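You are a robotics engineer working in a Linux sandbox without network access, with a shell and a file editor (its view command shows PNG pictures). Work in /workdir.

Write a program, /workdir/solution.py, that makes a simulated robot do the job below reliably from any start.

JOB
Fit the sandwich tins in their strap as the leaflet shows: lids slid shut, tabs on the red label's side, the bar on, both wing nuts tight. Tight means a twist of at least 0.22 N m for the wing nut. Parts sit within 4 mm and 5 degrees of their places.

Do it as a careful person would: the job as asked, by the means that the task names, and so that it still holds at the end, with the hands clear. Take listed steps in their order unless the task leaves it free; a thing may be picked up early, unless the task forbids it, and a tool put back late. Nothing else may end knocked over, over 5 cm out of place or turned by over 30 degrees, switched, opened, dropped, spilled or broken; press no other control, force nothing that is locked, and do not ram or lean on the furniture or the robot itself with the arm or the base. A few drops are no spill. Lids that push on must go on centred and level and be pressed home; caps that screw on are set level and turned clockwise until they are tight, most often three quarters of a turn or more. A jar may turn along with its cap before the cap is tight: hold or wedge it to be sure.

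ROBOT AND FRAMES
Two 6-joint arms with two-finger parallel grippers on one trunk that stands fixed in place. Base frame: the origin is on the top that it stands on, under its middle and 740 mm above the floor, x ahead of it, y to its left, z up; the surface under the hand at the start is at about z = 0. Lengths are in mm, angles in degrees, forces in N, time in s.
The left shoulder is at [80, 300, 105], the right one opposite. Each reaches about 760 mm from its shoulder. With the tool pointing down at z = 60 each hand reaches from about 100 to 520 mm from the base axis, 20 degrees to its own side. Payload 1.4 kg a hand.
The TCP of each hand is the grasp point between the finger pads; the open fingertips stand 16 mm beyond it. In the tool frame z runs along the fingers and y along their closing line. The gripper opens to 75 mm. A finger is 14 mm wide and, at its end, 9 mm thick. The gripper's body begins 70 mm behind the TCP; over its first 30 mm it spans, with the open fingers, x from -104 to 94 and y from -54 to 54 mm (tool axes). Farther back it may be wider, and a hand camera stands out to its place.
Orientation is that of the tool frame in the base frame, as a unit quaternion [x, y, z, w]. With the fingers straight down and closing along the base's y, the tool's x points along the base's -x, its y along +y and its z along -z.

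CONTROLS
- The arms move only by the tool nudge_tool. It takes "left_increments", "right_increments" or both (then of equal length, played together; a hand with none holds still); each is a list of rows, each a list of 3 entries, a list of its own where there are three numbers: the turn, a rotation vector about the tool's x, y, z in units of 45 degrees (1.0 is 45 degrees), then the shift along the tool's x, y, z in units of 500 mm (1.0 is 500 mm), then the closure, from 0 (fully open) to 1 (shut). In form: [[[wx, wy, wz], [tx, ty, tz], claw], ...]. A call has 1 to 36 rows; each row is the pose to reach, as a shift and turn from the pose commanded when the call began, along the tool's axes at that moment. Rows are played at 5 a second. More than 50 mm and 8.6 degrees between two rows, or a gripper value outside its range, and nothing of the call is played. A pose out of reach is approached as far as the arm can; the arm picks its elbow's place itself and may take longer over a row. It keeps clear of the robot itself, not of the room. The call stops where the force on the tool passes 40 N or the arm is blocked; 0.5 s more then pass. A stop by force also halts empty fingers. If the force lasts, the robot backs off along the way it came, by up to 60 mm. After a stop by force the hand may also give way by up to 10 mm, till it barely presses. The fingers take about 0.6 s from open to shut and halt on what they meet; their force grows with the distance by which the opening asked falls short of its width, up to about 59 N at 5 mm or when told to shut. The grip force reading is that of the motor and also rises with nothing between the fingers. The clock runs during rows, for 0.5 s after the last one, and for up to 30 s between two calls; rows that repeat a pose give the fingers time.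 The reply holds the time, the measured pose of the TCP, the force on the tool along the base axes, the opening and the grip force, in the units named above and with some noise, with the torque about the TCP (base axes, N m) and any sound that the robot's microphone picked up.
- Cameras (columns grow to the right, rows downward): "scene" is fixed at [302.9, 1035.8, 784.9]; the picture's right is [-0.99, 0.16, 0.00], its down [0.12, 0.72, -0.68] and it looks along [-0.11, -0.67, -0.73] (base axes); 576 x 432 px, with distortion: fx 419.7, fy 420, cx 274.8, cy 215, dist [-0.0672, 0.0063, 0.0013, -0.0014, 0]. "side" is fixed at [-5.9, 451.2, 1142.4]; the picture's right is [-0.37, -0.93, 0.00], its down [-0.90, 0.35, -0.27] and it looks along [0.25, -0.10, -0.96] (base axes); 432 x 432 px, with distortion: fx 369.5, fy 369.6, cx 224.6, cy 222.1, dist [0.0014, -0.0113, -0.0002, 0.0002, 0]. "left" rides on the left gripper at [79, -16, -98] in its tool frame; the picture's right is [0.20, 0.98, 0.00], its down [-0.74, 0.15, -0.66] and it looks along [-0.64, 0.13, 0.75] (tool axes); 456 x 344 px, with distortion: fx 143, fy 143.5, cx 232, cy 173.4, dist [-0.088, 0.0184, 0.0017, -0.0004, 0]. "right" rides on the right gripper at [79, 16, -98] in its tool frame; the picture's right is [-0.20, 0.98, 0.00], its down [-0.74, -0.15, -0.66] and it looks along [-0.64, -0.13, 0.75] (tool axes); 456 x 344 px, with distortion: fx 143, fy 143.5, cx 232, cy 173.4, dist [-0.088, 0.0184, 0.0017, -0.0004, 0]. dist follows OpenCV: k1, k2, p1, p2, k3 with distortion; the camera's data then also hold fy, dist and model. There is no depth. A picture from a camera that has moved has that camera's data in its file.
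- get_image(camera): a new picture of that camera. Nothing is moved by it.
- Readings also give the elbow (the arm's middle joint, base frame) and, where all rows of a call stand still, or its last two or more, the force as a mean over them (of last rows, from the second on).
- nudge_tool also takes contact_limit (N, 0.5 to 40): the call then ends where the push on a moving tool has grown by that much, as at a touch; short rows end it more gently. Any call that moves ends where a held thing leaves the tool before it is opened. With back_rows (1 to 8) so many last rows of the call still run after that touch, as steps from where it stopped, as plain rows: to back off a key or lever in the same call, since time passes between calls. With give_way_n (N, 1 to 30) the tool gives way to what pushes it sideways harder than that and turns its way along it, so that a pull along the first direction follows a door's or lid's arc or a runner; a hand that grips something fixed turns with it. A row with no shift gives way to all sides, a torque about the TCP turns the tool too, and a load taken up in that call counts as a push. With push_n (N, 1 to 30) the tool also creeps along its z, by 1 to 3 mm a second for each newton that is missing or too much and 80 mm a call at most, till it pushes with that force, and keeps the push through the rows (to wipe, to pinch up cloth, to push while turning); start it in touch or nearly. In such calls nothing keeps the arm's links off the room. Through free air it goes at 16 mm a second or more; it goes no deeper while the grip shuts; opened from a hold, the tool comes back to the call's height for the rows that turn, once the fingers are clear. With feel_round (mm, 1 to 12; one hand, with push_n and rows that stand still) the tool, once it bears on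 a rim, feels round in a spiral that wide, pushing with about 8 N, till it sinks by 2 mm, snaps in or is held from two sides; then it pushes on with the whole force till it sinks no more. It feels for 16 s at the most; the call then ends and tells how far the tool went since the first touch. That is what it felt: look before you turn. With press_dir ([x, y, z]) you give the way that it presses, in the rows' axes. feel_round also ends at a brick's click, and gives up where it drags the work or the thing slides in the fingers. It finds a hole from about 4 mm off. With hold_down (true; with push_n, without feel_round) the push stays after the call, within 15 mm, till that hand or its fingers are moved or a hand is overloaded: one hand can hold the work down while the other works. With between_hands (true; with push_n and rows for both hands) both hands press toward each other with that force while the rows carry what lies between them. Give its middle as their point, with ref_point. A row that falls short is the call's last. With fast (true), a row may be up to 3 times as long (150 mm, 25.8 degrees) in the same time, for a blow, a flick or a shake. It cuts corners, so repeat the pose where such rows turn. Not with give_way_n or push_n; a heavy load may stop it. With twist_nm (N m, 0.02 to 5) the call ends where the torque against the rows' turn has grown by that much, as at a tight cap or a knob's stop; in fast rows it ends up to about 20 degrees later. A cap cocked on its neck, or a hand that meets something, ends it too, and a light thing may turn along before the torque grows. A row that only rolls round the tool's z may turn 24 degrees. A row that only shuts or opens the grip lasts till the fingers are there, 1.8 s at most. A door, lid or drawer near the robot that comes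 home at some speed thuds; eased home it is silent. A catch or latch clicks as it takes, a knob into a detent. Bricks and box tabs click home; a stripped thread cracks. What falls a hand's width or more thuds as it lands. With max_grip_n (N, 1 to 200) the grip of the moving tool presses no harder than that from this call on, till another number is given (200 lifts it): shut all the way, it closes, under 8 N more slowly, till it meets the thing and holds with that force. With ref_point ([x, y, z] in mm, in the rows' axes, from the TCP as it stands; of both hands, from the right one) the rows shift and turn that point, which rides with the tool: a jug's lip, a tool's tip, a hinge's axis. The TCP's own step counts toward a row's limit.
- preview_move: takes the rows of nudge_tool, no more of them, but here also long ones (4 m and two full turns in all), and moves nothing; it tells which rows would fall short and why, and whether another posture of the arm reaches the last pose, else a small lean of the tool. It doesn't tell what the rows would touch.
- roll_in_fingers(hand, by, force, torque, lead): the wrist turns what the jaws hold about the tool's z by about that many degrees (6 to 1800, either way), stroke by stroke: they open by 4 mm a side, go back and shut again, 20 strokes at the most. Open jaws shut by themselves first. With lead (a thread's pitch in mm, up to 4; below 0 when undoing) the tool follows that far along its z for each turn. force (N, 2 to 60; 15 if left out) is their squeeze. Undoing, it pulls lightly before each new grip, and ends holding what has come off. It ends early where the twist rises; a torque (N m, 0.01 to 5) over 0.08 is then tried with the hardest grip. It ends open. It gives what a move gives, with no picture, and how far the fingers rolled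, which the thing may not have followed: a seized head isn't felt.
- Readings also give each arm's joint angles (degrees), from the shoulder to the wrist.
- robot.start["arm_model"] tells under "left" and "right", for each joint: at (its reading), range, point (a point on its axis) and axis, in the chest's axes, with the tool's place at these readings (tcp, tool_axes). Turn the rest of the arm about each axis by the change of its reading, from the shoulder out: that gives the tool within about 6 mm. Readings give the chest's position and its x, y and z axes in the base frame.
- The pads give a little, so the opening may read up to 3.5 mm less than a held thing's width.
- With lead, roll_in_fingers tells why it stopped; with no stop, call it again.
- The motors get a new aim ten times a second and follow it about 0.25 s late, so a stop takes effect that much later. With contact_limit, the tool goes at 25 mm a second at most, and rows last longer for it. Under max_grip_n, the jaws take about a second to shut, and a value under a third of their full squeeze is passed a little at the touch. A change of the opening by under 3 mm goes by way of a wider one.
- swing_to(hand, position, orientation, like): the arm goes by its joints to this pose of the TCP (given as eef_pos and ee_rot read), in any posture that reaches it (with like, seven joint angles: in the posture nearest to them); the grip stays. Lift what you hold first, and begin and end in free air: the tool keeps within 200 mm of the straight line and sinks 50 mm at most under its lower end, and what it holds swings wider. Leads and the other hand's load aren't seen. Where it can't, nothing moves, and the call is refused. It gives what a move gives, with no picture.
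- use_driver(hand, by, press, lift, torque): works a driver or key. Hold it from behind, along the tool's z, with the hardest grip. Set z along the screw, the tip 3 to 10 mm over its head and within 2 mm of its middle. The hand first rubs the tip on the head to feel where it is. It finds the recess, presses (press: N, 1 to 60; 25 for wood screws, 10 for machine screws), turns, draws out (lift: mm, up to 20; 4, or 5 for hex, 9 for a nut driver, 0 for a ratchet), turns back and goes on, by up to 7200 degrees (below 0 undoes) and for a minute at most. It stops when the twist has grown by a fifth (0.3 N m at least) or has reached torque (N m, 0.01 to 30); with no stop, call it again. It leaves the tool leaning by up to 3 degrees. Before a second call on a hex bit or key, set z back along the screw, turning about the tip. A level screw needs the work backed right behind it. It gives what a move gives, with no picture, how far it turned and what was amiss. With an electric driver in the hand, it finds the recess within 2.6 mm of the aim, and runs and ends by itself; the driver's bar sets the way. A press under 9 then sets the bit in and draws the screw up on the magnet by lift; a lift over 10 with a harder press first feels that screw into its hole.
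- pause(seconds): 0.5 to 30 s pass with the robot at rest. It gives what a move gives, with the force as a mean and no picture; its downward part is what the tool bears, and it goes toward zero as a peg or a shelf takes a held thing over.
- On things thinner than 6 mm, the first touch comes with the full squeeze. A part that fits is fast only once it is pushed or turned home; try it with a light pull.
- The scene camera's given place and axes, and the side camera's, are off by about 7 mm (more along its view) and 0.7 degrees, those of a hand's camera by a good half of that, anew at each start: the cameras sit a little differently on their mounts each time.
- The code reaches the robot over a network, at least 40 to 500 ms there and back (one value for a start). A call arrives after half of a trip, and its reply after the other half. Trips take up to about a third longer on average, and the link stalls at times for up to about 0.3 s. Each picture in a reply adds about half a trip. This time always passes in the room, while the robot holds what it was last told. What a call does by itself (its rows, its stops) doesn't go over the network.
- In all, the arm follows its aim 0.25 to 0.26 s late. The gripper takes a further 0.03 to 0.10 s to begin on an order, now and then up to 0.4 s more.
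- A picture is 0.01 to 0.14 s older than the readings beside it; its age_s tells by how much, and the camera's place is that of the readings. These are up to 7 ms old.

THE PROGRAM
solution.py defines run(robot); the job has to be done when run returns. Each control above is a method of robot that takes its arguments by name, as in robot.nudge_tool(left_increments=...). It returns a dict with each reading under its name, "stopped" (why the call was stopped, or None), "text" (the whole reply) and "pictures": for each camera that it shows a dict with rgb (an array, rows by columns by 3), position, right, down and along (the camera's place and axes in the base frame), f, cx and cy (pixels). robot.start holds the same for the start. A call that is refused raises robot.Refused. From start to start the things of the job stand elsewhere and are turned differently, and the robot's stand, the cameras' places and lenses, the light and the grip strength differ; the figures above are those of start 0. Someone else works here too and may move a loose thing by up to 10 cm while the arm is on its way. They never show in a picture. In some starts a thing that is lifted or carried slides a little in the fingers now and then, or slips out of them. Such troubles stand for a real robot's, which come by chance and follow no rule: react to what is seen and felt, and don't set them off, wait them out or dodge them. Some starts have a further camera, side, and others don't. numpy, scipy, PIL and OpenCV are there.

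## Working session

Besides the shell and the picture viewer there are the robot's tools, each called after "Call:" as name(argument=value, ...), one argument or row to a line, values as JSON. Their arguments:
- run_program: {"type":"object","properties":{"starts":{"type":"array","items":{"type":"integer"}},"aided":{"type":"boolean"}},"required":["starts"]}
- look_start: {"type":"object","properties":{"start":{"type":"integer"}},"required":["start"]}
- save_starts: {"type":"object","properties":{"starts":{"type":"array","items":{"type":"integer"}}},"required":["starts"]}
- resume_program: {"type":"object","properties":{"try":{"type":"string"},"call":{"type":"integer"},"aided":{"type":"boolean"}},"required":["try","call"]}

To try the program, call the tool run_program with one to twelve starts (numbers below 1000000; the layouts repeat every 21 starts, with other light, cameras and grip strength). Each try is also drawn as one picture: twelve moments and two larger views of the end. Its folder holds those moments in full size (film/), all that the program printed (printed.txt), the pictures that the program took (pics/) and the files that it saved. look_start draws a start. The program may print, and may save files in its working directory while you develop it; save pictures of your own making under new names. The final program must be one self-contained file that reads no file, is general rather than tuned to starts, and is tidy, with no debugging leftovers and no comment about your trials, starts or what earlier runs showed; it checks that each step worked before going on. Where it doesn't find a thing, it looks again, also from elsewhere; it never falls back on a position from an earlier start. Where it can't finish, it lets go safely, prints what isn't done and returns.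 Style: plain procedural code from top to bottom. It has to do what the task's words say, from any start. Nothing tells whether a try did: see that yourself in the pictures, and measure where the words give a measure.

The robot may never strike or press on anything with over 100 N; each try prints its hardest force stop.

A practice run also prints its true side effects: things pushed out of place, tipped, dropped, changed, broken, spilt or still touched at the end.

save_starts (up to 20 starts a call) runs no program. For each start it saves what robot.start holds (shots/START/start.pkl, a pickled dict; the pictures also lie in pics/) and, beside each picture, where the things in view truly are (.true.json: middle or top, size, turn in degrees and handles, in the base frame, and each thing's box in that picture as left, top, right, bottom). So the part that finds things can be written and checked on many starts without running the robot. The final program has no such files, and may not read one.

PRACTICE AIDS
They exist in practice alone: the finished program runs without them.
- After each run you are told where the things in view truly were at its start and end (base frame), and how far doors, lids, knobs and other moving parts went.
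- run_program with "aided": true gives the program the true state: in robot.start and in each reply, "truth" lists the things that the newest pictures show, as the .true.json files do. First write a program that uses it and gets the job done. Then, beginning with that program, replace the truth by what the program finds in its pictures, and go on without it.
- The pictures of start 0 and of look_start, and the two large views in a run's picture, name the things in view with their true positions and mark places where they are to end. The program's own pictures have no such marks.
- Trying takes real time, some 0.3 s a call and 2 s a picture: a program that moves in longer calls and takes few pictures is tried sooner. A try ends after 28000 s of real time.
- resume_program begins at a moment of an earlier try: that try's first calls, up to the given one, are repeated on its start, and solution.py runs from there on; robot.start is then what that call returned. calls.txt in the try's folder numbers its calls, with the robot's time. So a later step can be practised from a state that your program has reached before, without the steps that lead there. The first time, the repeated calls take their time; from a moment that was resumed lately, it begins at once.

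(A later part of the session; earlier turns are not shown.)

```bash
cd /workdir && ls && wc -l src/* && cat src/a_base.py src/b_see.py
```

```text
dev
pics
runs
shots
solution.py
src
src_v1
start0
view
  252 src/a_base.py
  296 src/b_see.py
  185 src/c_find.py
  132 src/d_room.py
  130 src/e_move.py
  278 src/f_handle.py
  233 src/g_steps.py
   48 src/h_run.py
 1554 total
"""Fit four sandwich tins in their strap: tins, sliding lids, locking bar, wing nuts.

The left arm does the work and its hand camera does the seeing. Models of the parts are
fitted to the edges in each picture, and one Kalman filter keeps the poses of all parts
together with the errors of the arm's readings. Lengths are in mm, angles in degrees,
poses are 4 x 4 matrices. The strap, the tins and the lids share their axes: x is the way
that a lid slides on (away from the red label), y runs along the strap and z is up.
"""
from itertools import product

import cv2
import numpy as np
from scipy.spatial import ConvexHull
from scipy.spatial.transform import Rotation

S = {}  # what is known during a run: the robot, its readings, the things and their errors


# ---------------------------------------------------------------- poses

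X, Y, Z = 0, 1, 2


def shift(x=0.0, y=0.0, z=0.0):
    pose = np.eye(4)
    pose[:3, 3] = x, y, z
    return pose


def turn(axis, angle):
    pose = np.eye(4)
    i, j = (axis + 1) % 3, (axis + 2) % 3
    pose[i, i] = pose[j, j] = np.cos(np.radians(angle))
    pose[j, i] = np.sin(np.radians(angle))
    pose[i, j] = -pose[j, i]
    return pose


def frame(position, axes):
    pose = shift(*position)
    pose[:3, :3] = axes
    return pose


def inverse(pose):
    return frame(-pose[:3, :3].T @ pose[:3, 3], pose[:3, :3].T)


def carry(pose, points):
    return np.asarray(points, float) @ pose[:3, :3].T + pose[:3, 3]


def twist(step):
    """The pose made of a shift (first three numbers) and a rotation vector (last three)."""
    return frame(step[:3], Rotation.from_rotvec(np.radians(step[3:])).as_matrix())


def step_between(a, b):
    """The twist that leads from pose a to pose b, in the axes of a."""
    pose = inverse(a) @ b
    return np.r_[pose[:3, 3], np.degrees(Rotation.from_matrix(pose[:3, :3]).as_rotvec())]


def gap_between(a, b):
    step = step_between(a, b)
    return np.linalg.norm(step[:3]), np.linalg.norm(step[3:])


def adjoint(pose):
    """Takes a small twist in the axes of the pose to the axes in which the pose is given."""
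    axes = pose[:3, :3]
    lever = np.radians(np.cross(pose[:3, 3], axes.T).T)
    return np.block([[axes, lever], [np.zeros((3, 3)), axes]])


def heading(pose):
    return np.degrees(np.arctan2(pose[1, 0], pose[0, 0]))


def pointing(yaw, tilt=0.0):
    """Fingers down with the camera behind them, leaning out by tilt toward the heading yaw."""
    return turn(Z, yaw) @ turn(Y, 180 - tilt)


# ---------------------------------------------------------------- the left arm

FOOT = shift(60, 300, 0)
UPPER_ARM, FOREARM, BEND = 264.0, 252.25, 13.76
WRIST_TO_TOOL = shift(44, 0, 166.3)
JOINT_RANGE = np.array([[-148, -88, 22, -88, 2, -118], [173, 118, 175, 88, 178, 118]])

# The arm's unknowns: the zeros of its joints, their play, its stand (height, two leans) and its sag.
ZEROS, PLAY, STAND, SAG = slice(0, 6), slice(6, 12), slice(12, 15), slice(15, 17)
ARM_SPREAD = np.r_[0, 2, 2, 3, 2.5, 2.5, np.full(6, 0.2), 6, 0.4, 0.8, 0.6, 0.6]


def links(joints):
    """Poses of the shoulder, the elbow, the wrist and the tool."""
    shoulder = FOOT @ turn(Z, -joints[0]) @ shift(20, 0, 105) @ turn(Y, joints[1])
    elbow = shoulder @ shift(z=UPPER_ARM) @ turn(Y, joints[2] - BEND)
    wrist = elbow @ shift(z=FOREARM) @ turn(Y, joints[3] + BEND)
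    tool = wrist @ shift(z=74) @ turn(X, 90 - joints[4]) @ turn(Z, -joints[5]) @ WRIST_TO_TOOL
    return shoulder, elbow, wrist, tool


def solve_joints(tool):
    """Joint angles of a faultless arm for this pose; beyond its reach, those with a straight elbow."""
    wrist = inverse(FOOT) @ tool @ inverse(WRIST_TO_TOOL)
    azimuth = np.degrees(np.arctan2(wrist[1, 3], wrist[0, 3]))
    wrist = turn(Z, -azimuth) @ wrist
    side = np.degrees(np.arcsin(np.clip(wrist[1, 2], -1, 1)))
    pitch = np.degrees(np.arctan2(wrist[0, 2], wrist[2, 2])) % 360
    out = wrist[0, 3] - 20 - 74 * np.sin(np.radians(pitch))
    up = wrist[2, 3] - 105 - 74 * np.cos(np.radians(pitch))
    fold = np.arccos(np.clip((out**2 + up**2 - UPPER_ARM**2 - FOREARM**2) / (2 * UPPER_ARM * FOREARM), -1, 1))
    lean = np.degrees(np.arctan2(out, up) - np.arctan2(FOREARM * np.sin(fold), UPPER_ARM + FOREARM * np.cos(fold)))
    elbow = np.degrees(fold) + BEND
    roll = heading(turn(X, side) @ turn(Y, -pitch) @ wrist)
    return np.array([-azimuth, lean, elbow, pitch - lean - elbow, 90 + side, -roll])


def joint_errors(joints, arm):
    upper, fore = np.sin(np.radians([joints[1], joints[1] + joints[2] - BEND]))
    return arm[ZEROS] + arm[PLAY] + np.r_[0, arm[SAG] * [upper + fore - 1, fore - 1], 0, 0, 0]


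def stand(arm):
    height, roll, pitch = arm[STAND]
    return FOOT @ shift(z=height) @ turn(X, roll) @ turn(Y, pitch) @ inverse(FOOT)


def tool_at(joints, arm=None):
    """Where the tool truly is when the joints read so."""
    arm = S["arm"] if arm is None else arm
    return stand(arm) @ links(joints + joint_errors(joints, arm))[3]


def joints_for(tool):
    """What the joints read when the tool truly has this pose."""
    true = solve_joints(inverse(stand(S["arm"])) @ tool)
    return true - joint_errors(true - S["arm"][ZEROS], S["arm"])


def joint_room(tool):
    """Degrees left to the nearest end of a joint's range; below zero the pose is out of reach."""
    joints = joints_for(tool)
    return min((joints - JOINT_RANGE[0]).min(), (JOINT_RANGE[1] - joints).min())


# ---------------------------------------------------------------- shapes

WOOD, DARK, RED, BRASS, GREY, BLUE, STEEL, BLACK = range(8)
POCKETS = (-123, -41, 41, 123)
STUDS = (-180, 180)
STUD_TOP, POST_TOP, BAR_THICKNESS = 77.0, 52.4, 8.0
TIN_SEAT, TIN_HEIGHT, LID_SEAT, REST_TOP = 2.0, 48.0, 43.3, 14.0

# Which way brightness, redness and blueness change across an edge from one paint to another.
CONTRAST = np.zeros((8, 8, 3))
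for darker, lighter, change in [
        (DARK, WOOD, (1, .5, -.5)), (BLACK, WOOD, (1, .5, -.5)), (GREY, WOOD, (0, .6, -1)), (DARK, GREY, (1, 0, 0)),
        (WOOD, RED, (-.3, 1, 0)), (DARK, RED, (0, 1, 0)), (GREY, RED, (-.3, 1, 0)),
        (WOOD, BRASS, (-.4, .3, -1)), (DARK, BRASS, (0, .5, -1)), (GREY, BRASS, (-.3, .5, -1)),
        (WOOD, BLUE, (-.5, -1, 1)), (DARK, BLUE, (0, -1, 1)), (GREY, BLUE, (-.5, -1, 1)), (BRASS, BLUE, (0, -1, 1))]:
    CONTRAST[darker, lighter] = change
    CONTRAST[lighter, darker] = np.negative(change)


def box(x0, x1, y0, y1, z0, z1):
    return list(product((x0, x1), (y0, y1), (z0, z1)))


def rod(y, *rings):
    angles = np.radians(np.arange(0, 360, 22.5))
    return [(radius * np.cos(a), y + radius * np.sin(a), z) for radius, z in rings for a in angles]


def rounded(length, width, z):
    return [(a * (length - u), b * (width - v), z)
            for a, b in product((-1, 1), repeat=2) for u, v in ((0, 2.8), (.85, .85), (2.8, 0))]


def make_shape(pieces, spacing=1.5):
    """Convex pieces (corners, paint) as solids, with points strung along all of their edges."""
    solids, strung = [], []
    for corners, paint in pieces:
        corners = np.array(corners, float)
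        hull = ConvexHull(corners)
        middle, planes = corners.mean(0), np.unique(hull.equations.round(6), axis=0)
        paints = np.where((paint == GREY) & (planes[:, 2] < .9), STEEL, paint)  # its sides mirror the table
        solids.append(dict(planes=planes, paints=paints, middle=middle,
                           radius=np.linalg.norm(corners - middle, axis=1).max()))
        for face, corner in product(range(len(hull.simplices)), range(3)):
            other = hull.neighbors[face, corner]
            normals = hull.equations[[face, other], :3]
            if other > face and normals[0] @ normals[1] < .99999:
                a, b = corners[np.delete(hull.simplices[face], corner)]
                count = int(np.ceil(np.linalg.norm(b - a) / spacing))
                points = a + np.outer(np.arange(count) + .5, b - a) / count
                strung.append(np.c_[points, np.tile(np.r_[(b - a) / count, normals.ravel()], (count, 1))])
    points, along, normal_a, normal_b = np.split(np.vstack(strung), 4, axis=1)
    return dict(solids=solids, points=points, along=along, normals=(normal_a, normal_b))


def strap_pieces():
    pieces = [(box(-53.8, -49.6, -45, 45, 2.5, 23.4), RED)]
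    for s in (-1, 1):
        pieces += [(box(s * 49.9, s * 52.7, -192, 192, 0, 22.7), DARK),
                   (box(s * 21.7, s * 38.3, -192, 192, 0, TIN_SEAT), DARK),
                   (box(-49.9, 49.9, s * 168.1, s * 192, 2, 6), DARK),
                   (rod(s * 180, (6.9, 3), (6.9, POST_TOP)), DARK),
                   (rod(s * 180, (2.6, 50), (2.6, 75), (1.7, STUD_TOP)), STEEL)]
        pieces += [(box(-49.9, 49.9, y + s * 24, y + s * 26.6, 2, 19.9), DARK) for y in POCKETS]
    return pieces


def tin_pieces():
    pieces = [(rounded(47.3, 21.3, 0) + rounded(48.3, 22.3, 1.5) + rounded(50, 24.5, TIN_HEIGHT), BRASS)]
    for s in (-1, 1):
        lip = product((-1, 1), ((50, 23), (50, 26), (43, 28)), (45.5, TIN_HEIGHT))
        pieces.append(([(a * x, s * y, z) for a, (x, y), z in lip], BRASS))
    return pieces


def lid_pieces():
    pieces = [(box(-52, 50, -30.5, 30.5, 5.2, 7.5), GREY),
              (box(-47.3, -19.9, -1.9, 1.9, 6.5, 21) + box(-43.3, -23.9, -1.9, 1.9, 21, 25), RED),
              (box(-52, -50, -20, 20, 0, 6.2), GREY)]
    return pieces + [(box(-50, 40, s * 25.1, s * 30.5, 0, 6.2), GREY) for s in (-1, 1)]


def nut_pieces():
    wing = ((6, .5), (17.5, 10), (17.5, 18.4), (15, 21), (9, 18), (6, 8))
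    wings = [([(x, s * y, z) for x in (-1.9, 1.9) for y, z in wing], STEEL) for s in (-1, 1)]
    return wings + [(rod(0, (7.5, 0), (7.25, 8.4)), GREY)]


def finger_pieces(width):
    pieces = []
    for s in (-1, 1):
        tip, knee, root, foot = (
            box(x0, x1, s * (width / 2 + y0), s * (width / 2 + y1), z, z) for x0, x1, y0, y1, z in (
                (-6.7, 6.5, 0, 2.3, 16), (-28.9, 6.5, .6, 7, -10.3), (-66.6, 5.6, 3.4, 25.3, -52.7),
                (-66.6, 5.6, 4, 22.8, -61.8)))
        pieces += [(tip + knee, BLACK), (knee + root + foot, BLACK)]
    return pieces + [(box(-45, 5.6, width / 2 - 34, width / 2 + 23.5, -68, -61.8), BLACK)]


SHAPES = dict(
    strap=make_shape(strap_pieces()), tin=make_shape(tin_pieces()), lid=make_shape(lid_pieces()),
    bar=make_shape([(box(-10.8, 10.8, -192, 192, 0, BAR_THICKNESS), BLUE)]), nut=make_shape(nut_pieces(), 1),
    gripper=make_shape([(box(-104, 6, -50, 50, -160, -66), BLACK)], 5))


# ---------------------------------------------------------------- the things and their errors

COUNTS = dict(strap=1, leaflet=1, tin=4, lid=4, bar=1, nut=2)
ON_TABLE = np.array([1, 1, 0, 0, 0, .6])  # the ways in which a thing that stands can be off
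CREEP = .15 * ON_TABLE  # how far it may have gone from one picture to the next


def set_up(robot):
    kinds = ["camera"] + [kind for kind, count in COUNTS.items() for _ in range(count)]
    things = [dict(kind=kind, parent=None, pose=None, drift=np.zeros(6), fit=None, done=False,
                   errors=slice(len(ARM_SPREAD) + 6 * i, len(ARM_SPREAD) + 6 * i + 6)) for i, kind in enumerate(kinds)]
    S.clear()
    S.update(robot=robot, hand=dict(kind="hand"), camera=things[0], strap=things[1], things=things[1:], grip=0.0,
             arm=np.zeros(len(ARM_SPREAD)), spread=np.diag(np.r_[ARM_SPREAD, np.zeros(6 * len(things))] ** 2))
    note_reply(robot.start)
    S.update(looked_from=S["joints"], aim=S["joints"], way=np.zeros(6), rests=[], mounts=[])
    put(S["camera"], S["hand"], given_mount(robot.start["pictures"]["left"]), (3, 3, 3, .4, .4, .4))


def read_pose(reply, hand="left"):
    return frame(reply[hand + "_eef_pos"], Rotation.from_quat(reply[hand + "_ee_rot"]).as_matrix())


def given_pose(picture):
    axes = np.transpose([picture["right"], picture["down"], picture["along"]])
    return frame(picture["position"], Rotation.from_matrix(axes).as_matrix())


def given_mount(picture):
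    """Where the robot takes its camera to be on the tool, as a mean over all pictures up to this one."""
    S["mounts"].append(step_between(read_pose(S["reply"]), given_pose(picture)))
    return twist(np.median(S["mounts"], axis=0))


def note_reply(reply):
    S.update(reply=reply, joints=solve_joints(read_pose(reply)), width=reply["left_grip_width"])


def root(thing):
    """The thing that stands on the table or is held and that carries this one."""
    return thing if thing["parent"] is None or thing["parent"] is S["hand"] else root(thing["parent"])


def known(*kinds):
    return [t for t in S["things"] if root(t)["pose"] is not None and (not kinds or t["kind"] in kinds)]


def family(thing):
    return [t for t in known() if root(t) is thing]


def put(thing, parent, pose, spread, drift=0.0):
    """Note that a thing sits so on its parent (None is the table), give or take the spread."""
    errors = thing["errors"]
    thing.update(parent=parent, pose=pose, drift=np.zeros(6) + drift)
    S["spread"][errors, :] = S["spread"][:, errors] = 0
    doubt(thing, spread)


def doubt(thing, spread):
    """Widen a thing's spread; it is given in the thing's own axes or, if it is held, in the tool's."""
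    axes = adjoint(inverse(thing["pose"])) if is_held(thing) else np.eye(6)
    S["spread"][thing["errors"], thing["errors"]] += axes @ np.diag(np.square(spread, dtype=float)) @ axes.T


def is_held(thing):
    return thing["parent"] is S["hand"] and thing is not S["camera"]


def place_of(thing):
    if thing is None:
        return np.eye(4)
    if thing is S["hand"]:
        return tool_at(S["joints"])
    return place_of(thing["parent"]) @ thing["pose"]


def sway(thing):
    """The twist of a thing, in the table's axes, for each of the filter's unknowns."""
    rates = np.zeros((6, len(S["spread"])))
    if thing is S["hand"]:
        back = inverse(place_of(thing))
        for i, change in enumerate(np.eye(len(ARM_SPREAD)) * 1e-3):
            moved = tool_at(S["joints"], S["arm"] + change) @ back
            rates[:, i] = np.r_[moved[:3, 3], np.degrees(moved[[2, 0, 1], [1, 2, 0]])] * 1e3
    elif thing is not None:
        rates += sway(thing["parent"])
        rates[:, thing["errors"]] += adjoint(place_of(thing))
    return rates


def correct(change):
    S["arm"] = S["arm"] + change[:len(ARM_SPREAD)]
    for thing in [S["camera"]] + known():
        thing["pose"] = thing["pose"] @ twist(change[thing["errors"]])


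def forget_play():
    """The joints' play changes as the arm moves."""
    kept = np.ones(len(S["spread"]))
    kept[PLAY] = .85 * np.exp(-np.abs(S["joints"] - S["looked_from"]).max() / 20)
    S["arm"] = S["arm"] * kept[:len(ARM_SPREAD)]
    S["spread"] = S["spread"] * np.outer(kept, kept)
    S["spread"][PLAY, PLAY] += np.diag((1 - kept[PLAY] ** 2) * ARM_SPREAD[PLAY] ** 2)
    S["looked_from"] = S["joints"]


# ---------------------------------------------------------------- fitting shapes to pictures

FIT_STAGES = ((12, (7, 5, 3.5, 2.5)), (6, (2.5, 1.8, 1.2)), (3, (1, .7)))  # px: reach, then blurs
GOOD_FIT, ENOUGH_EDGE = .55, 8


def take_picture():
    picture = dict(S["robot"].get_image(camera="left")["pictures"]["left"])
    colours = cv2.cvtColor(np.float32(picture["rgb"]) / 255, cv2.COLOR_RGB2YCrCb) * np.float32([255, 400, 400])
    S["joints"] = solve_joints(given_pose(picture) @ inverse(given_mount(picture)))
    picture.update(joints=S["joints"], fingers=make_shape(finger_pieces(S["width"]), 1),
                   colours=cv2.GaussianBlur(colours, (0, 0), .5))
    return picture


def project(picture, points):
    k1, k2, p1, p2 = picture["dist"][:4]
    depth = np.maximum(points[..., 2], 1.0)
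    x, y = points[..., 0] / depth, points[..., 1] / depth
    r2 = x * x + y * y
    radial = 1 + k1 * r2 + k2 * r2 * r2
    return np.stack([picture["f"] * (x * radial + 2 * p1 * x * y + p2 * (r2 + 2 * x * x)) + picture["cx"],
                     picture["fy"] * (y * radial + 2 * p2 * x * y + p1 * (r2 + 2 * y * y)) + picture["cy"]], -1)


def in_picture(picture, points, border=4):
    pixels = project(picture, points)
    limit = np.array(picture["rgb"].shape[1::-1]) - 1 - border
    return (points[..., 2] > 10) & ((pixels > border) & (pixels < limit)).all(-1)


def cast_rays(scene, rays):
    """Depth, paint and surface normal of what unit rays from the camera meet first."""
    depth, paint, normal = np.full(len(rays), 1e4), np.zeros(len(rays), int), np.zeros((len(rays), 3))
    for shape, pose in scene:
        eye = inverse(pose)[:3, 3]
        for solid in shape["solids"]:
            middle = carry(pose, solid["middle"])
            tangent = middle @ middle - solid["radius"] ** 2
            near = np.flatnonzero(rays @ middle > (np.sqrt(tangent) if tangent > 0 else -1e9))
            normals = solid["planes"][:, :3] @ pose[:3, :3].T
            slope = rays[near] @ normals.T + 1e-12
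            meets = -(solid["planes"] @ np.r_[eye, 1]) / slope
            entries = np.where(slope < 0, meets, -1e9)
            entry = entries.max(1)
            hit = (0 < entry) & (entry < np.where(slope > 0, meets, 1e9).min(1)) & (entry < depth[near])
            face = entries[hit].argmax(1)
            depth[near[hit]], paint[near[hit]], normal[near[hit]] = entry[hit], solid["paints"][face], normals[face]
    return depth, paint, normal


def outline(picture, shape, pose):
    """Points about 3 px apart on the edges that face the camera, and their directions, in its axes."""
    to_eye = inverse(pose)[:3, 3] - shape["points"]
    a, b = shape["normals"]
    faces_a, faces_b = (to_eye * a).sum(1) > 0, (to_eye * b).sum(1) > 0
    shown = (faces_a != faces_b) | (faces_a & ((a * b).sum(1) < .6))
    points, along = carry(pose, shape["points"][shown]), shape["along"][shown] @ pose[:3, :3].T
    inside = in_picture(picture, points)
    points, along = points[inside], along[inside]
    run = np.cumsum(np.linalg.norm(project(picture, points + along) - project(picture, points), axis=1))
    chosen = np.diff(run // 3, prepend=0) > 0
    return points[chosen], along[chosen]


def expected_edges(picture, things):
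    """The edge points of these things that nothing hides, with what should show on their two sides."""
    view = inverse(place_of(S["camera"]))
    hand = view @ place_of(S["hand"])
    parts = {id(t): (SHAPES[t["kind"]], view @ place_of(t)) for t in known(*SHAPES)}
    parts[id(S["hand"])] = (picture["fingers"], hand)
    outlines = [outline(picture, *parts[id(t)]) for t in things]
    owner = np.repeat(np.arange(len(things)), [len(points) for points, _ in outlines])
    points, along = (np.vstack(part) for part in zip(*outlines))
    pixels = project(picture, points)
    tangent = project(picture, points + .01 * along) - pixels
    across = tangent[:, ::-1] * (-1, 1) / np.linalg.norm(tangent, axis=1, keepdims=True)
    sideways = np.cross(points, along)
    sideways /= np.linalg.norm(sideways, axis=1, keepdims=True)
    gain = ((project(picture, points + .01 * sideways) - pixels) * across).sum(1, keepdims=True) / .01
    rays = np.vstack([points + offset * sideways / gain for offset in (-2.5, -.15, .15, 2.5)])
    scene = list(parts.values()) + [(SHAPES["gripper"], hand)]
    depth, paint, normal = cast_rays(scene, rays / np.linalg.norm(rays, axis=1, keepdims=True))
    depth, paint, normal = depth.reshape(4, -1), paint.reshape(4, -1), normal.reshape(4, -1, 3)
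    changes = (paint[1:] != paint[:-1]) | ((paint[1:] != WOOD) & ((normal[1:] * normal[:-1]).sum(2) < .6))
    distance = np.linalg.norm(points, axis=1)
    seen = changes[1] & (np.abs(depth[1:3].min(0) - distance) < .6 + .008 * distance)
    weight = np.where(paint[1] != paint[2], 1, .25) * np.where(changes[0] | changes[2], .4, 1)
    rates = np.c_[sideways * gain, np.radians(np.cross(points, sideways * gain))]
    edges = dict(owner=owner, pixels=pixels, across=across, rates=rates, weight=weight,
                 contrast=CONTRAST[paint[1], paint[2]])
    return {name: values[seen] for name, values in edges.items()}


def search_edges(picture, edges, reach):
    """Offsets and credit of the three strongest edges that the picture shows across each expected one."""
    offsets = np.arange(-reach - 1, reach + 1.1, .5)
    profile = 0
    for sidestep in (-1, 0, 1):
        start = edges["pixels"] + sidestep * edges["across"][:, ::-1] * (1, -1)
        path = np.float32(start[:, None] + offsets[:, None] * edges["across"][:, None])
        profile = profile + cv2.remap(picture["colours"], path, None, cv2.INTER_CUBIC, None, cv2.BORDER_REPLICATE) / 3
    change = profile[:, 2:] - profile[:, :-2]
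    size = np.linalg.norm(change, axis=2) * np.where((change * edges["contrast"][:, None]).sum(2) >= 0, 1, .1)
    before, here, after = size[:, :-2], size[:, 1:-1], size[:, 2:]
    strength = np.where((here > before) & (here >= after), here, 0)
    place = offsets[2:-2] + .25 * (before - after) / np.minimum(before - 2 * here + after, -1e-6)
    best = np.argsort(-strength, 1)[:, :3]
    place, strength = np.take_along_axis(place, best, 1), np.take_along_axis(strength, best, 1)
    return np.clip(place, -reach, reach), np.minimum(strength / 12, 1) ** 2 * np.sqrt(strength / (strength[:, :1] + 1e-6))


def fit_shapes(picture, things):
    """Correct the filter by the edges of these things. Gives the share of each one's edges that was
    found, or None for a thing that hardly shows."""
    prior, total = S["spread"], np.zeros(len(S["spread"]))
    for reach, blurs in FIT_STAGES:
        edges = expected_edges(picture, things)
        if not len(edges["owner"]):
            return [None] * len(things)
        place, credit = search_edges(picture, edges, reach)
        to_view, camera = adjoint(inverse(place_of(S["camera"]))), sway(S["camera"])
        rates = np.zeros((len(place), len(total)))
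        for i, thing in enumerate(things):
            own = edges["owner"] == i
            rates[own] = edges["rates"][own] @ (to_view @ (sway(thing) - camera))
        unsure = np.maximum(1.5 * np.sqrt(np.abs(((rates @ prior) * rates).sum(1))), .7)
        change = np.zeros(len(total))
        for blur in np.repeat(blurs, 3):
            blur = np.minimum(blur, unsure)
            miss = place - (rates @ change)[:, None]
            likely = credit * np.exp(-.5 * (miss / blur[:, None]) ** 2)
            found = edges["weight"] * likely.sum(1) / (likely.sum(1) + .15)
            weighted = rates.T * (found / (2 * blur) ** 2)
            after = np.linalg.solve(np.eye(len(total)) + prior @ (weighted @ rates), prior)
            target = (likely * miss).sum(1) / (likely.sum(1) + 1e-9) + rates @ (total + change)
            change = after @ (weighted @ target) - total
        correct(change)
        total += change
    S["spread"] = (after + after.T) / 2
    expected, found = (np.bincount(edges["owner"], w, len(things)) for w in (edges["weight"], found))
    return [f / e if e >= ENOUGH_EDGE else None for f, e in zip(found, expected)]


def remember():
    return S["arm"], S["spread"].copy(), [dict(t) for t in [S["camera"]] + S["things"]]


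def recall(memory):
    S.update(arm=memory[0], spread=memory[1].copy())
    for thing, before in zip([S["camera"]] + S["things"], memory[2]):
        thing.update(before)


def match(picture, things=None):
    """Fit the things to a picture, leaving out those that are not where they are expected.
    Each one's "fit" then tells the share of its edges that was found, or is None if it hardly shows."""
    S["joints"] = picture["joints"]
    forget_play()
    things = things or known(*SHAPES)
    for thing in things:
        doubt(thing, thing["drift"])
    memory, shares = remember(), []
    while things:
        fits = list(zip(things, fit_shapes(picture, things)))
        shares += fits
        missing = [share for _, share in fits if share is not None and share < GOOD_FIT]
        if not missing:
            break
        things = [t for t, share in fits if share is not None and share > min(min(missing) + .15, GOOD_FIT)]
        recall(memory)
    for thing, share in shares:
        thing["fit"] = share


def share_found(thing):
    """The mean fit of a thing and of what it carries."""
    return np.mean([t["fit"] for t in family(thing) or [thing] if t["fit"] is not None] or [0])


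def fits(thing):
    return share_found(thing) >= GOOD_FIT


def is_astray(thing):
    """Whether a thing should show in the last picture and clearly does not."""
    return thing["fit"] is not None and share_found(thing) < GOOD_FIT - .12
```

```bash
cd /workdir && cat src/c_find.py src/d_room.py src/e_move.py
```

```text
# ---------------------------------------------------------------- finding things by their colours

CELL = 3.0
WORK_AREA = (-120, 930, -380, 950)
ROBOT_FEET = ((10, 110, 190, 410), (0, 120, -430, -170), (-60, 60, -60, 60))


def patch(colour, heights, area, hole=(0, 0, 0, 0)):
    """A rectangle (x0, x1, y0, y1) of a thing, less a hole, that shows a colour at all of these heights."""
    return colour, heights, area, hole


# For each kind: the headings to try, and its patches. A minus before a colour means anything else.
PATTERNS = dict(
    strap=(range(0, 360, 4), [patch("-wood", (14,), (-53, 53, -192, 192)), patch("red", (13,), (-58, -48, -45, 45)),
                              patch("wood", (10,), (-75, 75, -215, 215), (-58, 58, -197, 197))]),
    leaflet=(range(0, 360, 4), [patch("light", (0,), (4, 60, -200, 200)),
                                patch("wood", (0,), (-16, -3, -210, 210)),
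                                patch("wood", (0,), (4, 25, -275, 275), (0, 30, -240, 240))]),
    tin=(range(0, 180, 6), [patch("brass", (4, 24, 46), (-49, 49, -24, 24)),
                            patch("-brass", (4, 24, 46), (-62, 62, -38, 38), (-53, 53, -29, 29))]),
    lid=(range(0, 360, 8), [patch("-wood", (7,), (-50, 50, -30, 30)), patch("red", (16,), (-47, -20, -4, 4)),
                            patch("wood", (5,), (-63, 63, -43, 43), (-54, 54, -34, 34))]),
    bar=(range(0, 180, 2), [patch("blue", (20,), (-10, 10, -192, 192)),
                            patch("-blue", (20,), (-25, 25, -210, 210), (-14, 14, -195, 195))]),
    nut=(range(0, 180, 15), [patch("plain", (7,), (-5, 5, -11, 11)),
                             patch("wood", (7,), (-30, 30, -33, 33), (-19, 19, -23, 23))]))
LEAST_SCORE = .12


def ramp(values, low, high):
    return np.clip((values - low) / (high - low), 0, 1)


def colour_maps(picture):
    """How much each pixel looks like each colour. The gripper serves as the neutral grey."""
    if "maps" not in picture:
        hand = np.zeros(picture["rgb"].shape[:2], np.uint8)
        for shape in (picture["fingers"], SHAPES["gripper"]):
            points = carry(inverse(S["camera"]["pose"]), shape["points"])
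            for solid in shape["solids"]:
                own = (shape["points"] @ solid["planes"][:, :3].T + solid["planes"][:, 3]).max(1) < .01
                pixels = np.clip(project(picture, points[own & (points[:, 2] > 10)]), -999, 999)
                cv2.fillConvexPoly(hand, cv2.convexHull(np.int32(pixels)), 1)
        red, green, blue = cv2.split(np.log(cv2.GaussianBlur(np.float32(picture["rgb"]), (0, 0), .6) + 8))
        u, v, bright = (channel - np.median(channel[hand > 0]) for channel in (red - green, blue - green, green))
        maps = dict(brass=ramp(-v, .4, .6) * ramp(-v - u, 0, .2), red=ramp(u, .3, .55) * ramp(u + v, 0, .2),
                    blue=ramp(v - u, .3, .6), free=np.float32(cv2.dilate(hand, np.ones((9, 9))) == 0))
        glare = ramp(np.float32(picture["rgb"][..., 0]), 240, 252)
        warm = ramp(u - v + .06 * glare, .11, .2)
        coloured = np.minimum(maps["brass"] + maps["red"] + maps["blue"], 1)
        maps.update(wood=warm * (1 - coloured), plain=(1 - warm) * (1 - coloured))
        picture["maps"] = dict(maps, light=maps["plain"] * ramp(bright, .5, .8))
    return picture["maps"]


def cells(area):
    """The x and y of each cell of a rectangle."""
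    return np.meshgrid(np.arange(area[0], area[1], CELL), np.arange(area[2], area[3], CELL), indexing="ij")


def colour_layer(pictures, colour, height, area):
    """A colour as seen from above at one height, mostly from the nearest and steepest pictures."""
    x, y = cells(area)
    total, weight = np.full(x.shape, .3e-6), np.full(x.shape, 1e-6)
    for picture in pictures:
        camera = tool_at(picture["joints"]) @ S["camera"]["pose"]
        points = carry(inverse(camera), np.dstack([x, y, np.full(x.shape, height)]))
        pixels, maps = np.float32(project(picture, points)), colour_maps(picture)
        free, shown = (cv2.remap(np.float32(maps[name]), pixels, None, cv2.INTER_LINEAR) for name in ("free", colour))
        share = free * (points[..., 2] > 10) * (camera[2, 3] / np.linalg.norm(points, axis=2)) ** 5
        total, weight = total + share * shown, weight + share
    return np.float32(total / weight)


def within(x, y, area, margin=0.0):
    return (x > area[0] - margin) & (x < area[1] + margin) & (y > area[2] - margin) & (y < area[3] + margin)


def covered(kind, pose, x, y, margin):
    """Which cells lie within the margin of the area that a thing of this kind covers at this pose."""
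    local = carry(inverse(pose), np.dstack([x, y, np.zeros(x.shape)]))
    area = (0, 900, -230, 230) if kind == "leaflet" else PATTERNS[kind][1][0][2]
    return within(local[..., 0], local[..., 1], area, margin)


def likely_places(kind, pictures, area):
    """Scores and poses at which the colours look like a thing of this kind, away from known things, best first."""
    headings, patches = PATTERNS[kind]
    layers = []
    for colour, heights, _, _ in patches:
        layer = np.min([colour_layer(pictures, colour.lstrip("-"), z, area) for z in heights], axis=0)
        layers.append(1 - layer if colour.startswith("-") else layer)
    size = CELL * np.ceil(max(np.hypot(np.abs(p[2][:2]).max(), p[2][3]) for p in patches) / CELL)
    square = cells((-size, size + 1, -size, size + 1))
    x, y = cells(area)
    best, best_heading = np.zeros(x.shape), np.zeros(x.shape)
    for angle in headings:
        local = np.tensordot(turn(Z, -angle)[:2, :2], square, 1)
        score = 1
        for layer, (_, _, outer, hole) in zip(layers, patches):
            mask = np.float32(within(*local, outer) & ~within(*local, hole))
            score = score * cv2.filter2D(layer, -1, mask / mask.sum(), borderType=cv2.BORDER_CONSTANT)
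        best_heading[score > best] = angle
        best = np.maximum(best, score)
    for other in known():
        if not is_held(other):
            best[covered(other["kind"], place_of(other), x, y, 8)] = 0
    for robot_part in ROBOT_FEET:
        best[within(x, y, robot_part)] = 0
    places = []
    while best.max() > LEAST_SCORE and len(places) < 8:
        cell = np.unravel_index(best.argmax(), best.shape)
        pose = shift(x[cell], y[cell], REST_TOP * (kind == "bar")) @ turn(Z, best_heading[cell])
        places.append((best[cell], pose))
        best[covered(kind, pose, x, y, 20)] = 0
    return places


def clearest(pictures, thing):
    """The pictures in the order of how much they show of a thing."""
    def shown(picture):
        S["joints"] = picture["joints"]
        return expected_edges(picture, family(thing))["weight"].sum()
    return sorted(pictures, key=shown, reverse=True)


def best_fit(thing, picture, parent, guesses, spread, drift):
    """Fit a thing to a picture from each of these poses and keep the best. Tells whether it fits."""
    before, results = remember(), []
    for pose in guesses:
        recall(before)
        put(thing, parent, pose, spread, drift)
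        match(picture, family(thing) or [thing])
        results.append((share_found(thing), remember()))
    recall(max(results, key=lambda result: result[0])[1])
    return fits(thing)


def fit_on_table(thing, picture, pose):
    if thing["kind"] == "nut":
        guesses = [pose @ turn(Z, angle) for angle in range(0, 180, 20)]
        return best_fit(thing, picture, None, guesses, (5, 5, 0, 0, 0, 12), CREEP)
    return best_fit(thing, picture, None, [pose], 7 * ON_TABLE, CREEP)


def find(things, pictures, area=WORK_AREA):
    """Put things of one kind at the places that look most like them and where their edges show."""
    kind, missing = things[0]["kind"], list(things)
    for thing in things:
        thing["pose"] = None
    for _, pose in likely_places(kind, pictures, area):
        thing = missing[0]
        put(thing, None, pose, 7 * ON_TABLE)
        if kind in SHAPES and not any(fit_on_table(thing, p, pose) for p in clearest(pictures, thing)[:2]):
            thing["pose"] = None
        elif len(missing) == 1:
            return
        else:
            missing = missing[1:]


def around(pose, distance):
    x, y = pose[:2, 3]
    return x - distance, x + distance, y - distance, y + distance


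def find_strap(pictures):
    """Find the strap in one picture and follow it through the others, which teaches the errors of the arm."""
    strap = S["strap"]
    strap["pose"] = None
    memory = remember()
    places = [(*place, picture) for picture in pictures
              for place in likely_places("strap", [picture], around(tool_at(picture["joints"]), 380))[:1]]
    for _, pose, first in sorted(places, key=lambda place: -place[0]):
        if best_fit(strap, first, None, [pose], 30 * ON_TABLE, CREEP):
            shares = []
            for picture in sorted(pictures, key=lambda p: np.linalg.norm(p["joints"] - first["joints"])):
                match(picture, family(strap))
                shares += [share_found(strap)] if strap["fit"] else []
            if len(shares) > 2 and np.median(shares) > .65:
                return
        recall(memory)


# ---------------------------------------------------------------- room to move

# What the hand must not touch, as boxes (x0, x1, y0, y1, z0, z1) in the axes of each thing.
BOXES = dict(
    strap=[(-54, 53, -192, 192, 0, 23)] + [(-r, r, y - r, y + r, 0, top)
                                           for y in STUDS for r, top in ((7, POST_TOP), (3, STUD_TOP))],
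    tin=[(-50, 50, y, y + 6, 0, TIN_HEIGHT) for y in (-28, 22)] + [(x, x + 3, -24, 24, 0, TIN_HEIGHT) for x in (-50, 47)],
    lid=[(-52, 50, -30.5, 30.5, 0, 7.5), (-47, -20, -2, 2, 0, 25)],
    bar=[(-11, 11, -192, 192, 0, BAR_THICKNESS)],
    nut=[(-7.5, 7.5, -7.5, 7.5, 0, 8.4), (-2, 2, -17.5, 17.5, 0, 21)])
LEAFLET_LEAN, LEAFLET_BOX = 22, (-10, 200, -225, 225, -100, 305)
REST_BOXES = [(-25, 25, y - 10, y + 10, -REST_TOP, 0) for y in (-110, 110)]  # the blocks under the bar
ROBOT_BOXES = [(turn(Z, angle), (-55, 55, -23, 23, 0, 130)) for angle in (0, 45, 90, 135)]  # the trunk's foot
ROBOT_BOXES += [(np.eye(4), limits) for limits in (
    (-200, 35, -35, 35, 130, 600),  # the trunk
    (0, 130, -370, -240, 0, 500), (100, 400, -460, -260, 130, 500),  # the parked right arm
    (24, 96, 200, 400, 0, 5), (24, 96, -400, -200, 0, 5))]  # the arms' foot plates
TURRET_BOX, UPPER_ARM_BOX = (-45, 50, -45, 45, 0, 140), (-25, 25, -25, 25, 0, UPPER_ARM)

FINGER_PIECES = finger_pieces(1)[:4]
FINGER_POINTS = np.vstack([make_shape(FINGER_PIECES, 6)["points"]] + [corners for corners, _ in FINGER_PIECES])
HAND_BALLS = np.array([(x, y, -74, 16) for x in range(-92, 1, 15) for y in (-42, -21, 0, 21, 42)]  # the body
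                      + [(-44, 0, z, 44) for z in (-110, -140, -170)]  # its motor
                      + [(79, -16, -102, 26), (55, -12, -120, 22), (25, -6, -130, 22)])  # the camera


def obstacles(without=None):
    """Poses and limits of the boxes of all that stands about."""
    boxes = ROBOT_BOXES + list(product(S["rests"], REST_BOXES))
    boxes += [(place_of(t) @ turn(Y, LEAFLET_LEAN), LEAFLET_BOX) for t in known("leaflet")]
    return boxes + [(place_of(t), limits) for t in known(*BOXES) for limits in BOXES[t["kind"]]
                    if t is not without and not is_held(t)]


def distances(points, boxes):
    """How far each point lies from the nearest box."""
    poses, limits = (np.array(part, float) for part in zip(*boxes))
    local = (points - poses[:, None, :3, 3]) @ poses[:, :3, :3]
    beyond = np.maximum(limits[:, None, 0::2] - local, local - limits[:, None, 1::2])
    return (np.linalg.norm(np.maximum(beyond, 0), axis=2) + np.minimum(beyond.max(2), 0)).min(0)


def body_points(kind):
    return SHAPES[kind]["points"][::5]


def clearance(tool, opening, boxes, load=None):
    """The smallest gap between the boxes and the hand, the wrist or the points of a load in the tool's axes.
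    Only the fingers and the load may come down to the table."""
    joints = solve_joints(tool)
    shoulder, elbow, wrist, _ = links(joints)
    points = FINGER_POINTS + np.sign(FINGER_POINTS * (0, 1, 0)) * opening / 2
    points = carry(tool, points if load is None else np.vstack([points, load]))
    balls = np.vstack([np.c_[points, np.zeros(len(points))], np.c_[carry(tool, HAND_BALLS[:, :3]), HAND_BALLS[:, 3]]])
    own = [(FOOT @ turn(Z, -joints[0]), TURRET_BOX), (shoulder, UPPER_ARM_BOX)]
    arm = np.vstack([carry(wrist, [(0, 0, 0), (0, 0, 74)]), carry(elbow, [(0, 0, z) for z in (0, 80, 160)])])
    return min((distances(balls[:, :3], boxes + own) - balls[:, 3]).min(), distances(arm, boxes).min() - 50,
               (balls[len(points):, 2] - balls[len(points):, 3]).min())


def awkwardness(tools, opening, boxes):
    """A cost for coming near the joints' limits or the boxes in any of these poses; infinite if too near."""
    room = min(joint_room(tool) for tool in tools)
    if room < 0:
        return np.inf
    gap = min(clearance(tool, opening, boxes) for tool in tools)
    return np.inf if gap < 0 else 2 * max(0, 8 - room) + 3 * max(0, 5 - gap) ** 2


# ---------------------------------------------------------------- ways to hold things

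FULL_OPENING = 75.0
TILTS = (0, -10, 10, -20, 20, 30, 40, 50, 58)
TIP_GAP = 1.5  # between the fingertips and what a flat thing lies on


def tips_at(x, y, z, yaw, tilt):
    """The tool's pose when the lowest corner of its fingertips is z above this point."""
    corner = 6.6 * abs(np.sin(np.radians(tilt)))
    return shift(x, y, z + corner) @ pointing(yaw, tilt) @ shift(z=-16)


def grip(pose, width, cost, final=True):
    """A hold: the tool's pose on the thing before and after the fingers shut, and the width between them.
    A final one serves to fit the thing; the others only to move it to a better place."""
    return dict(pose=pose, held=pose, width=width, opening=min(max(width + 13, 24), FULL_OPENING), cost=cost, final=final)


def both_ways(grips):
    """These grips from either end of a thing that looks the same from both."""
    return grips + [dict(hold, pose=turn(Z, 180) @ hold["pose"]) for hold in grips]


def tin_grips():
    grips = [grip(shift(x, 0, 44) @ pointing(0, tilt), 56, abs(tilt) - x) for x in (0, -15, -30) for tilt in TILTS]
    for side, tilt, skew in product((-1, 1), TILTS, (0, -10, 10, -20, 20)):
        for x, y, yaw, width in ((-22, side * 25, 0, 5), (-48.5, side * 4, side * 90, 2)):
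            pinch = grip(tips_at(x, y, 38, yaw, tilt), width, 70 + abs(tilt) + abs(skew), False)
            grips.append(dict(pinch, pose=tips_at(x, y, 38, yaw + skew, tilt)))
    return both_ways(grips)


def lid_grips():
    grips = []
    for tilt in TILTS:
        grips += [grip(tips_at(x, 0, TIP_GAP, 0, tilt), 61, abs(tilt) + abs(x - 15)) for x in (15, 0, -15, 30)]
        grips += [grip(tips_at(x, 0, TIP_GAP, 180, tilt), 61, abs(tilt) + 20 + x, False) for x in (0, 30)]
        grips += [grip(tips_at(-33.5, 0, 11, yaw, tilt), width, abs(tilt) + 30, False)
                  for yaw, width in ((0, 3.8), (180, 3.8), (90, 27.4), (-90, 27.4))]
    return grips


def bar_grips():
    return [grip(tips_at(0, 0, -3, yaw, tilt), 21.6, abs(tilt)) for yaw in (90, -90) for tilt in TILTS[:5]]


def across_wings(tilt):
    return grip(tips_at(0, 0, 6, 0, tilt), 35, abs(tilt))


def across_hub(tilt, yaw=90):
    return grip(tips_at(0, 0, 2, yaw, tilt), 14.8, abs(tilt) + abs(yaw - 90) + 20, False)


def nut_grips():
    return both_ways([across_wings(tilt) for tilt in TILTS[:7]]
                     + [across_hub(tilt, yaw) for tilt in TILTS[:7] for yaw in (90, 75, 105)])


GRIPS = dict(tin=tin_grips(), lid=lid_grips(), bar=bar_grips(), nut=nut_grips())


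# ---------------------------------------------------------------- moving

ROW_LENGTH, ROW_TURN = 35.0, 7.0
FRICTION = np.array([.08, .14, .1, .22, .19, .27])  # degrees by which each joint trails its aim
TOUCH = 6.0  # N


class Trouble(Exception):
    """The job cannot go on."""


def send(start, poses, hand="left", **options):
    """Play the rows that lead from the start through these poses. Gives why they stopped, or None."""
    for first in range(0, len(poses), 36):
        origin = poses[first - 1] if first else start
        rows, rotation = [], np.zeros(3)
        for pose in poses[first:first + 36]:
            step = step_between(origin, pose)
            angle = np.linalg.norm(step[3:])
            rotation = step[3:] * (1 - 360 / angle if angle > 90 and step[3:] @ rotation < 0 else 1)
            rows.append([list(rotation / 45), list(step[:3] / 500), S["grip"] if hand == "left" else 0.0])
        note_reply(S["robot"].nudge_tool(**{hand + "_increments": rows}, **options))
        if S["reply"]["stopped"]:
            break
    return S["reply"]["stopped"]


def follow(poses, **options):
    """Lead the tool truly through these poses, allowing for the joints' friction. Gives why it stopped, or None."""
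    aims, goal = [], S["joints"]
    for pose in [between for a, b in zip([here()] + poses, poses) for between in straight(a, b)]:
        before, goal = goal, joints_for(pose)
        S["way"] = np.clip(S["way"] + (goal - before) / .12, -1, 1)
        aims.append(goal + FRICTION * S["way"])
    stopped = send(links(S["aim"])[3], [links(aim)[3] for aim in aims], **options)
    miss = S["joints"] - goal
    S["aim"] = aims[-1] + miss - (0 if stopped else np.clip(miss / 2, -FRICTION, FRICTION))
    return stopped


def here():
    return place_of(S["hand"])


def straight(start, end, length=ROW_LENGTH):
    """Poses along a straight line, without the first."""
    step = step_between(start, end)
    distance, angle = gap_between(start, end)
    count = int(max(distance / length, angle / ROW_TURN) - 1e-6) + 1
    return [start @ twist(step * k / count) for k in range(1, count + 1)]


def swing(start, end, length=ROW_LENGTH):
    """Poses that the tool passes when all joints turn evenly, without the first."""
    first, last = joints_for(start), joints_for(end)
    count = int(np.abs(last - first).max() / ROW_TURN) + 1
    while True:
        poses = [tool_at(joints) for joints in np.linspace(first, last, count + 1)]
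        steps = np.max([gap_between(a, b) for a, b in zip(poses, poses[1:])], axis=0)
        excess = (steps / (length, ROW_TURN)).max()
        if excess <= 1:
            return poses[1:]
        count = int(count * excess) + 1


def move(goal, **options):
    return follow(straight(here(), goal, 12), **options)


def ease(goal, force=TOUCH):
    """Move slowly in a straight line. Tells whether the tool got there without a touch."""
    return not follow(straight(here(), goal, 4), contact_limit=force)


def set_opening(width, **options):
    S["grip"] = float(np.clip(1 - width / FULL_OPENING, 0, 1))
    send(np.eye(4), [np.eye(4)] * 4, **options)


def above(pose, height):
    """A pose higher up: straight above where the arm reaches it, else lifted at the shoulder."""
    joints = joints_for(pose)
    reach = np.linalg.norm(pose[:2, 3] - FOOT[:2, 3])
    for share in np.linspace(0, 1, 6):
        lifted = tool_at(joints - (0, np.degrees(share * height / reach), 0, 0, 0, 0))
        lifted = shift(z=(1 - share) * height) @ lifted
        if joint_room(lifted) >= min(joint_room(pose), 4) - .5:
            break
    return lifted


def overlook(azimuth, reach=230, roll=0):
    """A pose well above everything on the table."""
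    return FOOT @ turn(Z, azimuth) @ shift(reach, 0, 172) @ pointing(0, 5) @ turn(Z, roll)


def drawn_in(pose):
    """A high pose near the shoulder, with the arm turned and the wrist rolled as at this pose."""
    joints = joints_for(pose)
    return tool_at(np.r_[joints[0], joints_for(overlook(0, 260))[1:5], joints[5]])


def travel(goal):
    """Go to a pose in free air by the lowest route that keeps well clear of everything."""
    start, boxes = here(), obstacles()
    load = next((carry(t["pose"], body_points(t["kind"])) for t in known() if is_held(t)), None)
    ends = [(pose[:3, 3], .7 * clearance(pose, S["width"], boxes, load)) for pose in (start, goal)]
    routes = [[start, goal]] + [[start, above(start, h), above(goal, h), goal] for h in (25, 55, 90)]
    for h in (30, 70):
        routes.append([start, above(start, h), drawn_in(start), drawn_in(goal), above(goal, h), goal])
    best = -np.inf
    for route in routes:
        spare = min(clearance(pose, S["width"], boxes, load)
                    - min(25, *(gap + .2 * np.linalg.norm(pose[:3, 3] - end) for end, gap in ends))
                    for a, b in zip(route, route[1:]) for pose in swing(a, b, 14))
        if spare > best:
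            best, chosen = spare, route
        if best >= 0:
            break
    if best < 0: say('ROUTE', best, [g for _, g in ends])
    legs = [swing(a, b) for a, b in zip(chosen, chosen[1:])]
    if follow([pose for leg in legs for pose in leg + leg[-1:]]):
        move(above(here(), 40))


def park_right_arm():
    start = read_pose(S["reply"], "right")
    send(start, straight(start, shift(60, -300, 190) @ turn(Z, -15) @ shift(230) @ pointing(0, 10)), hand="right")
```

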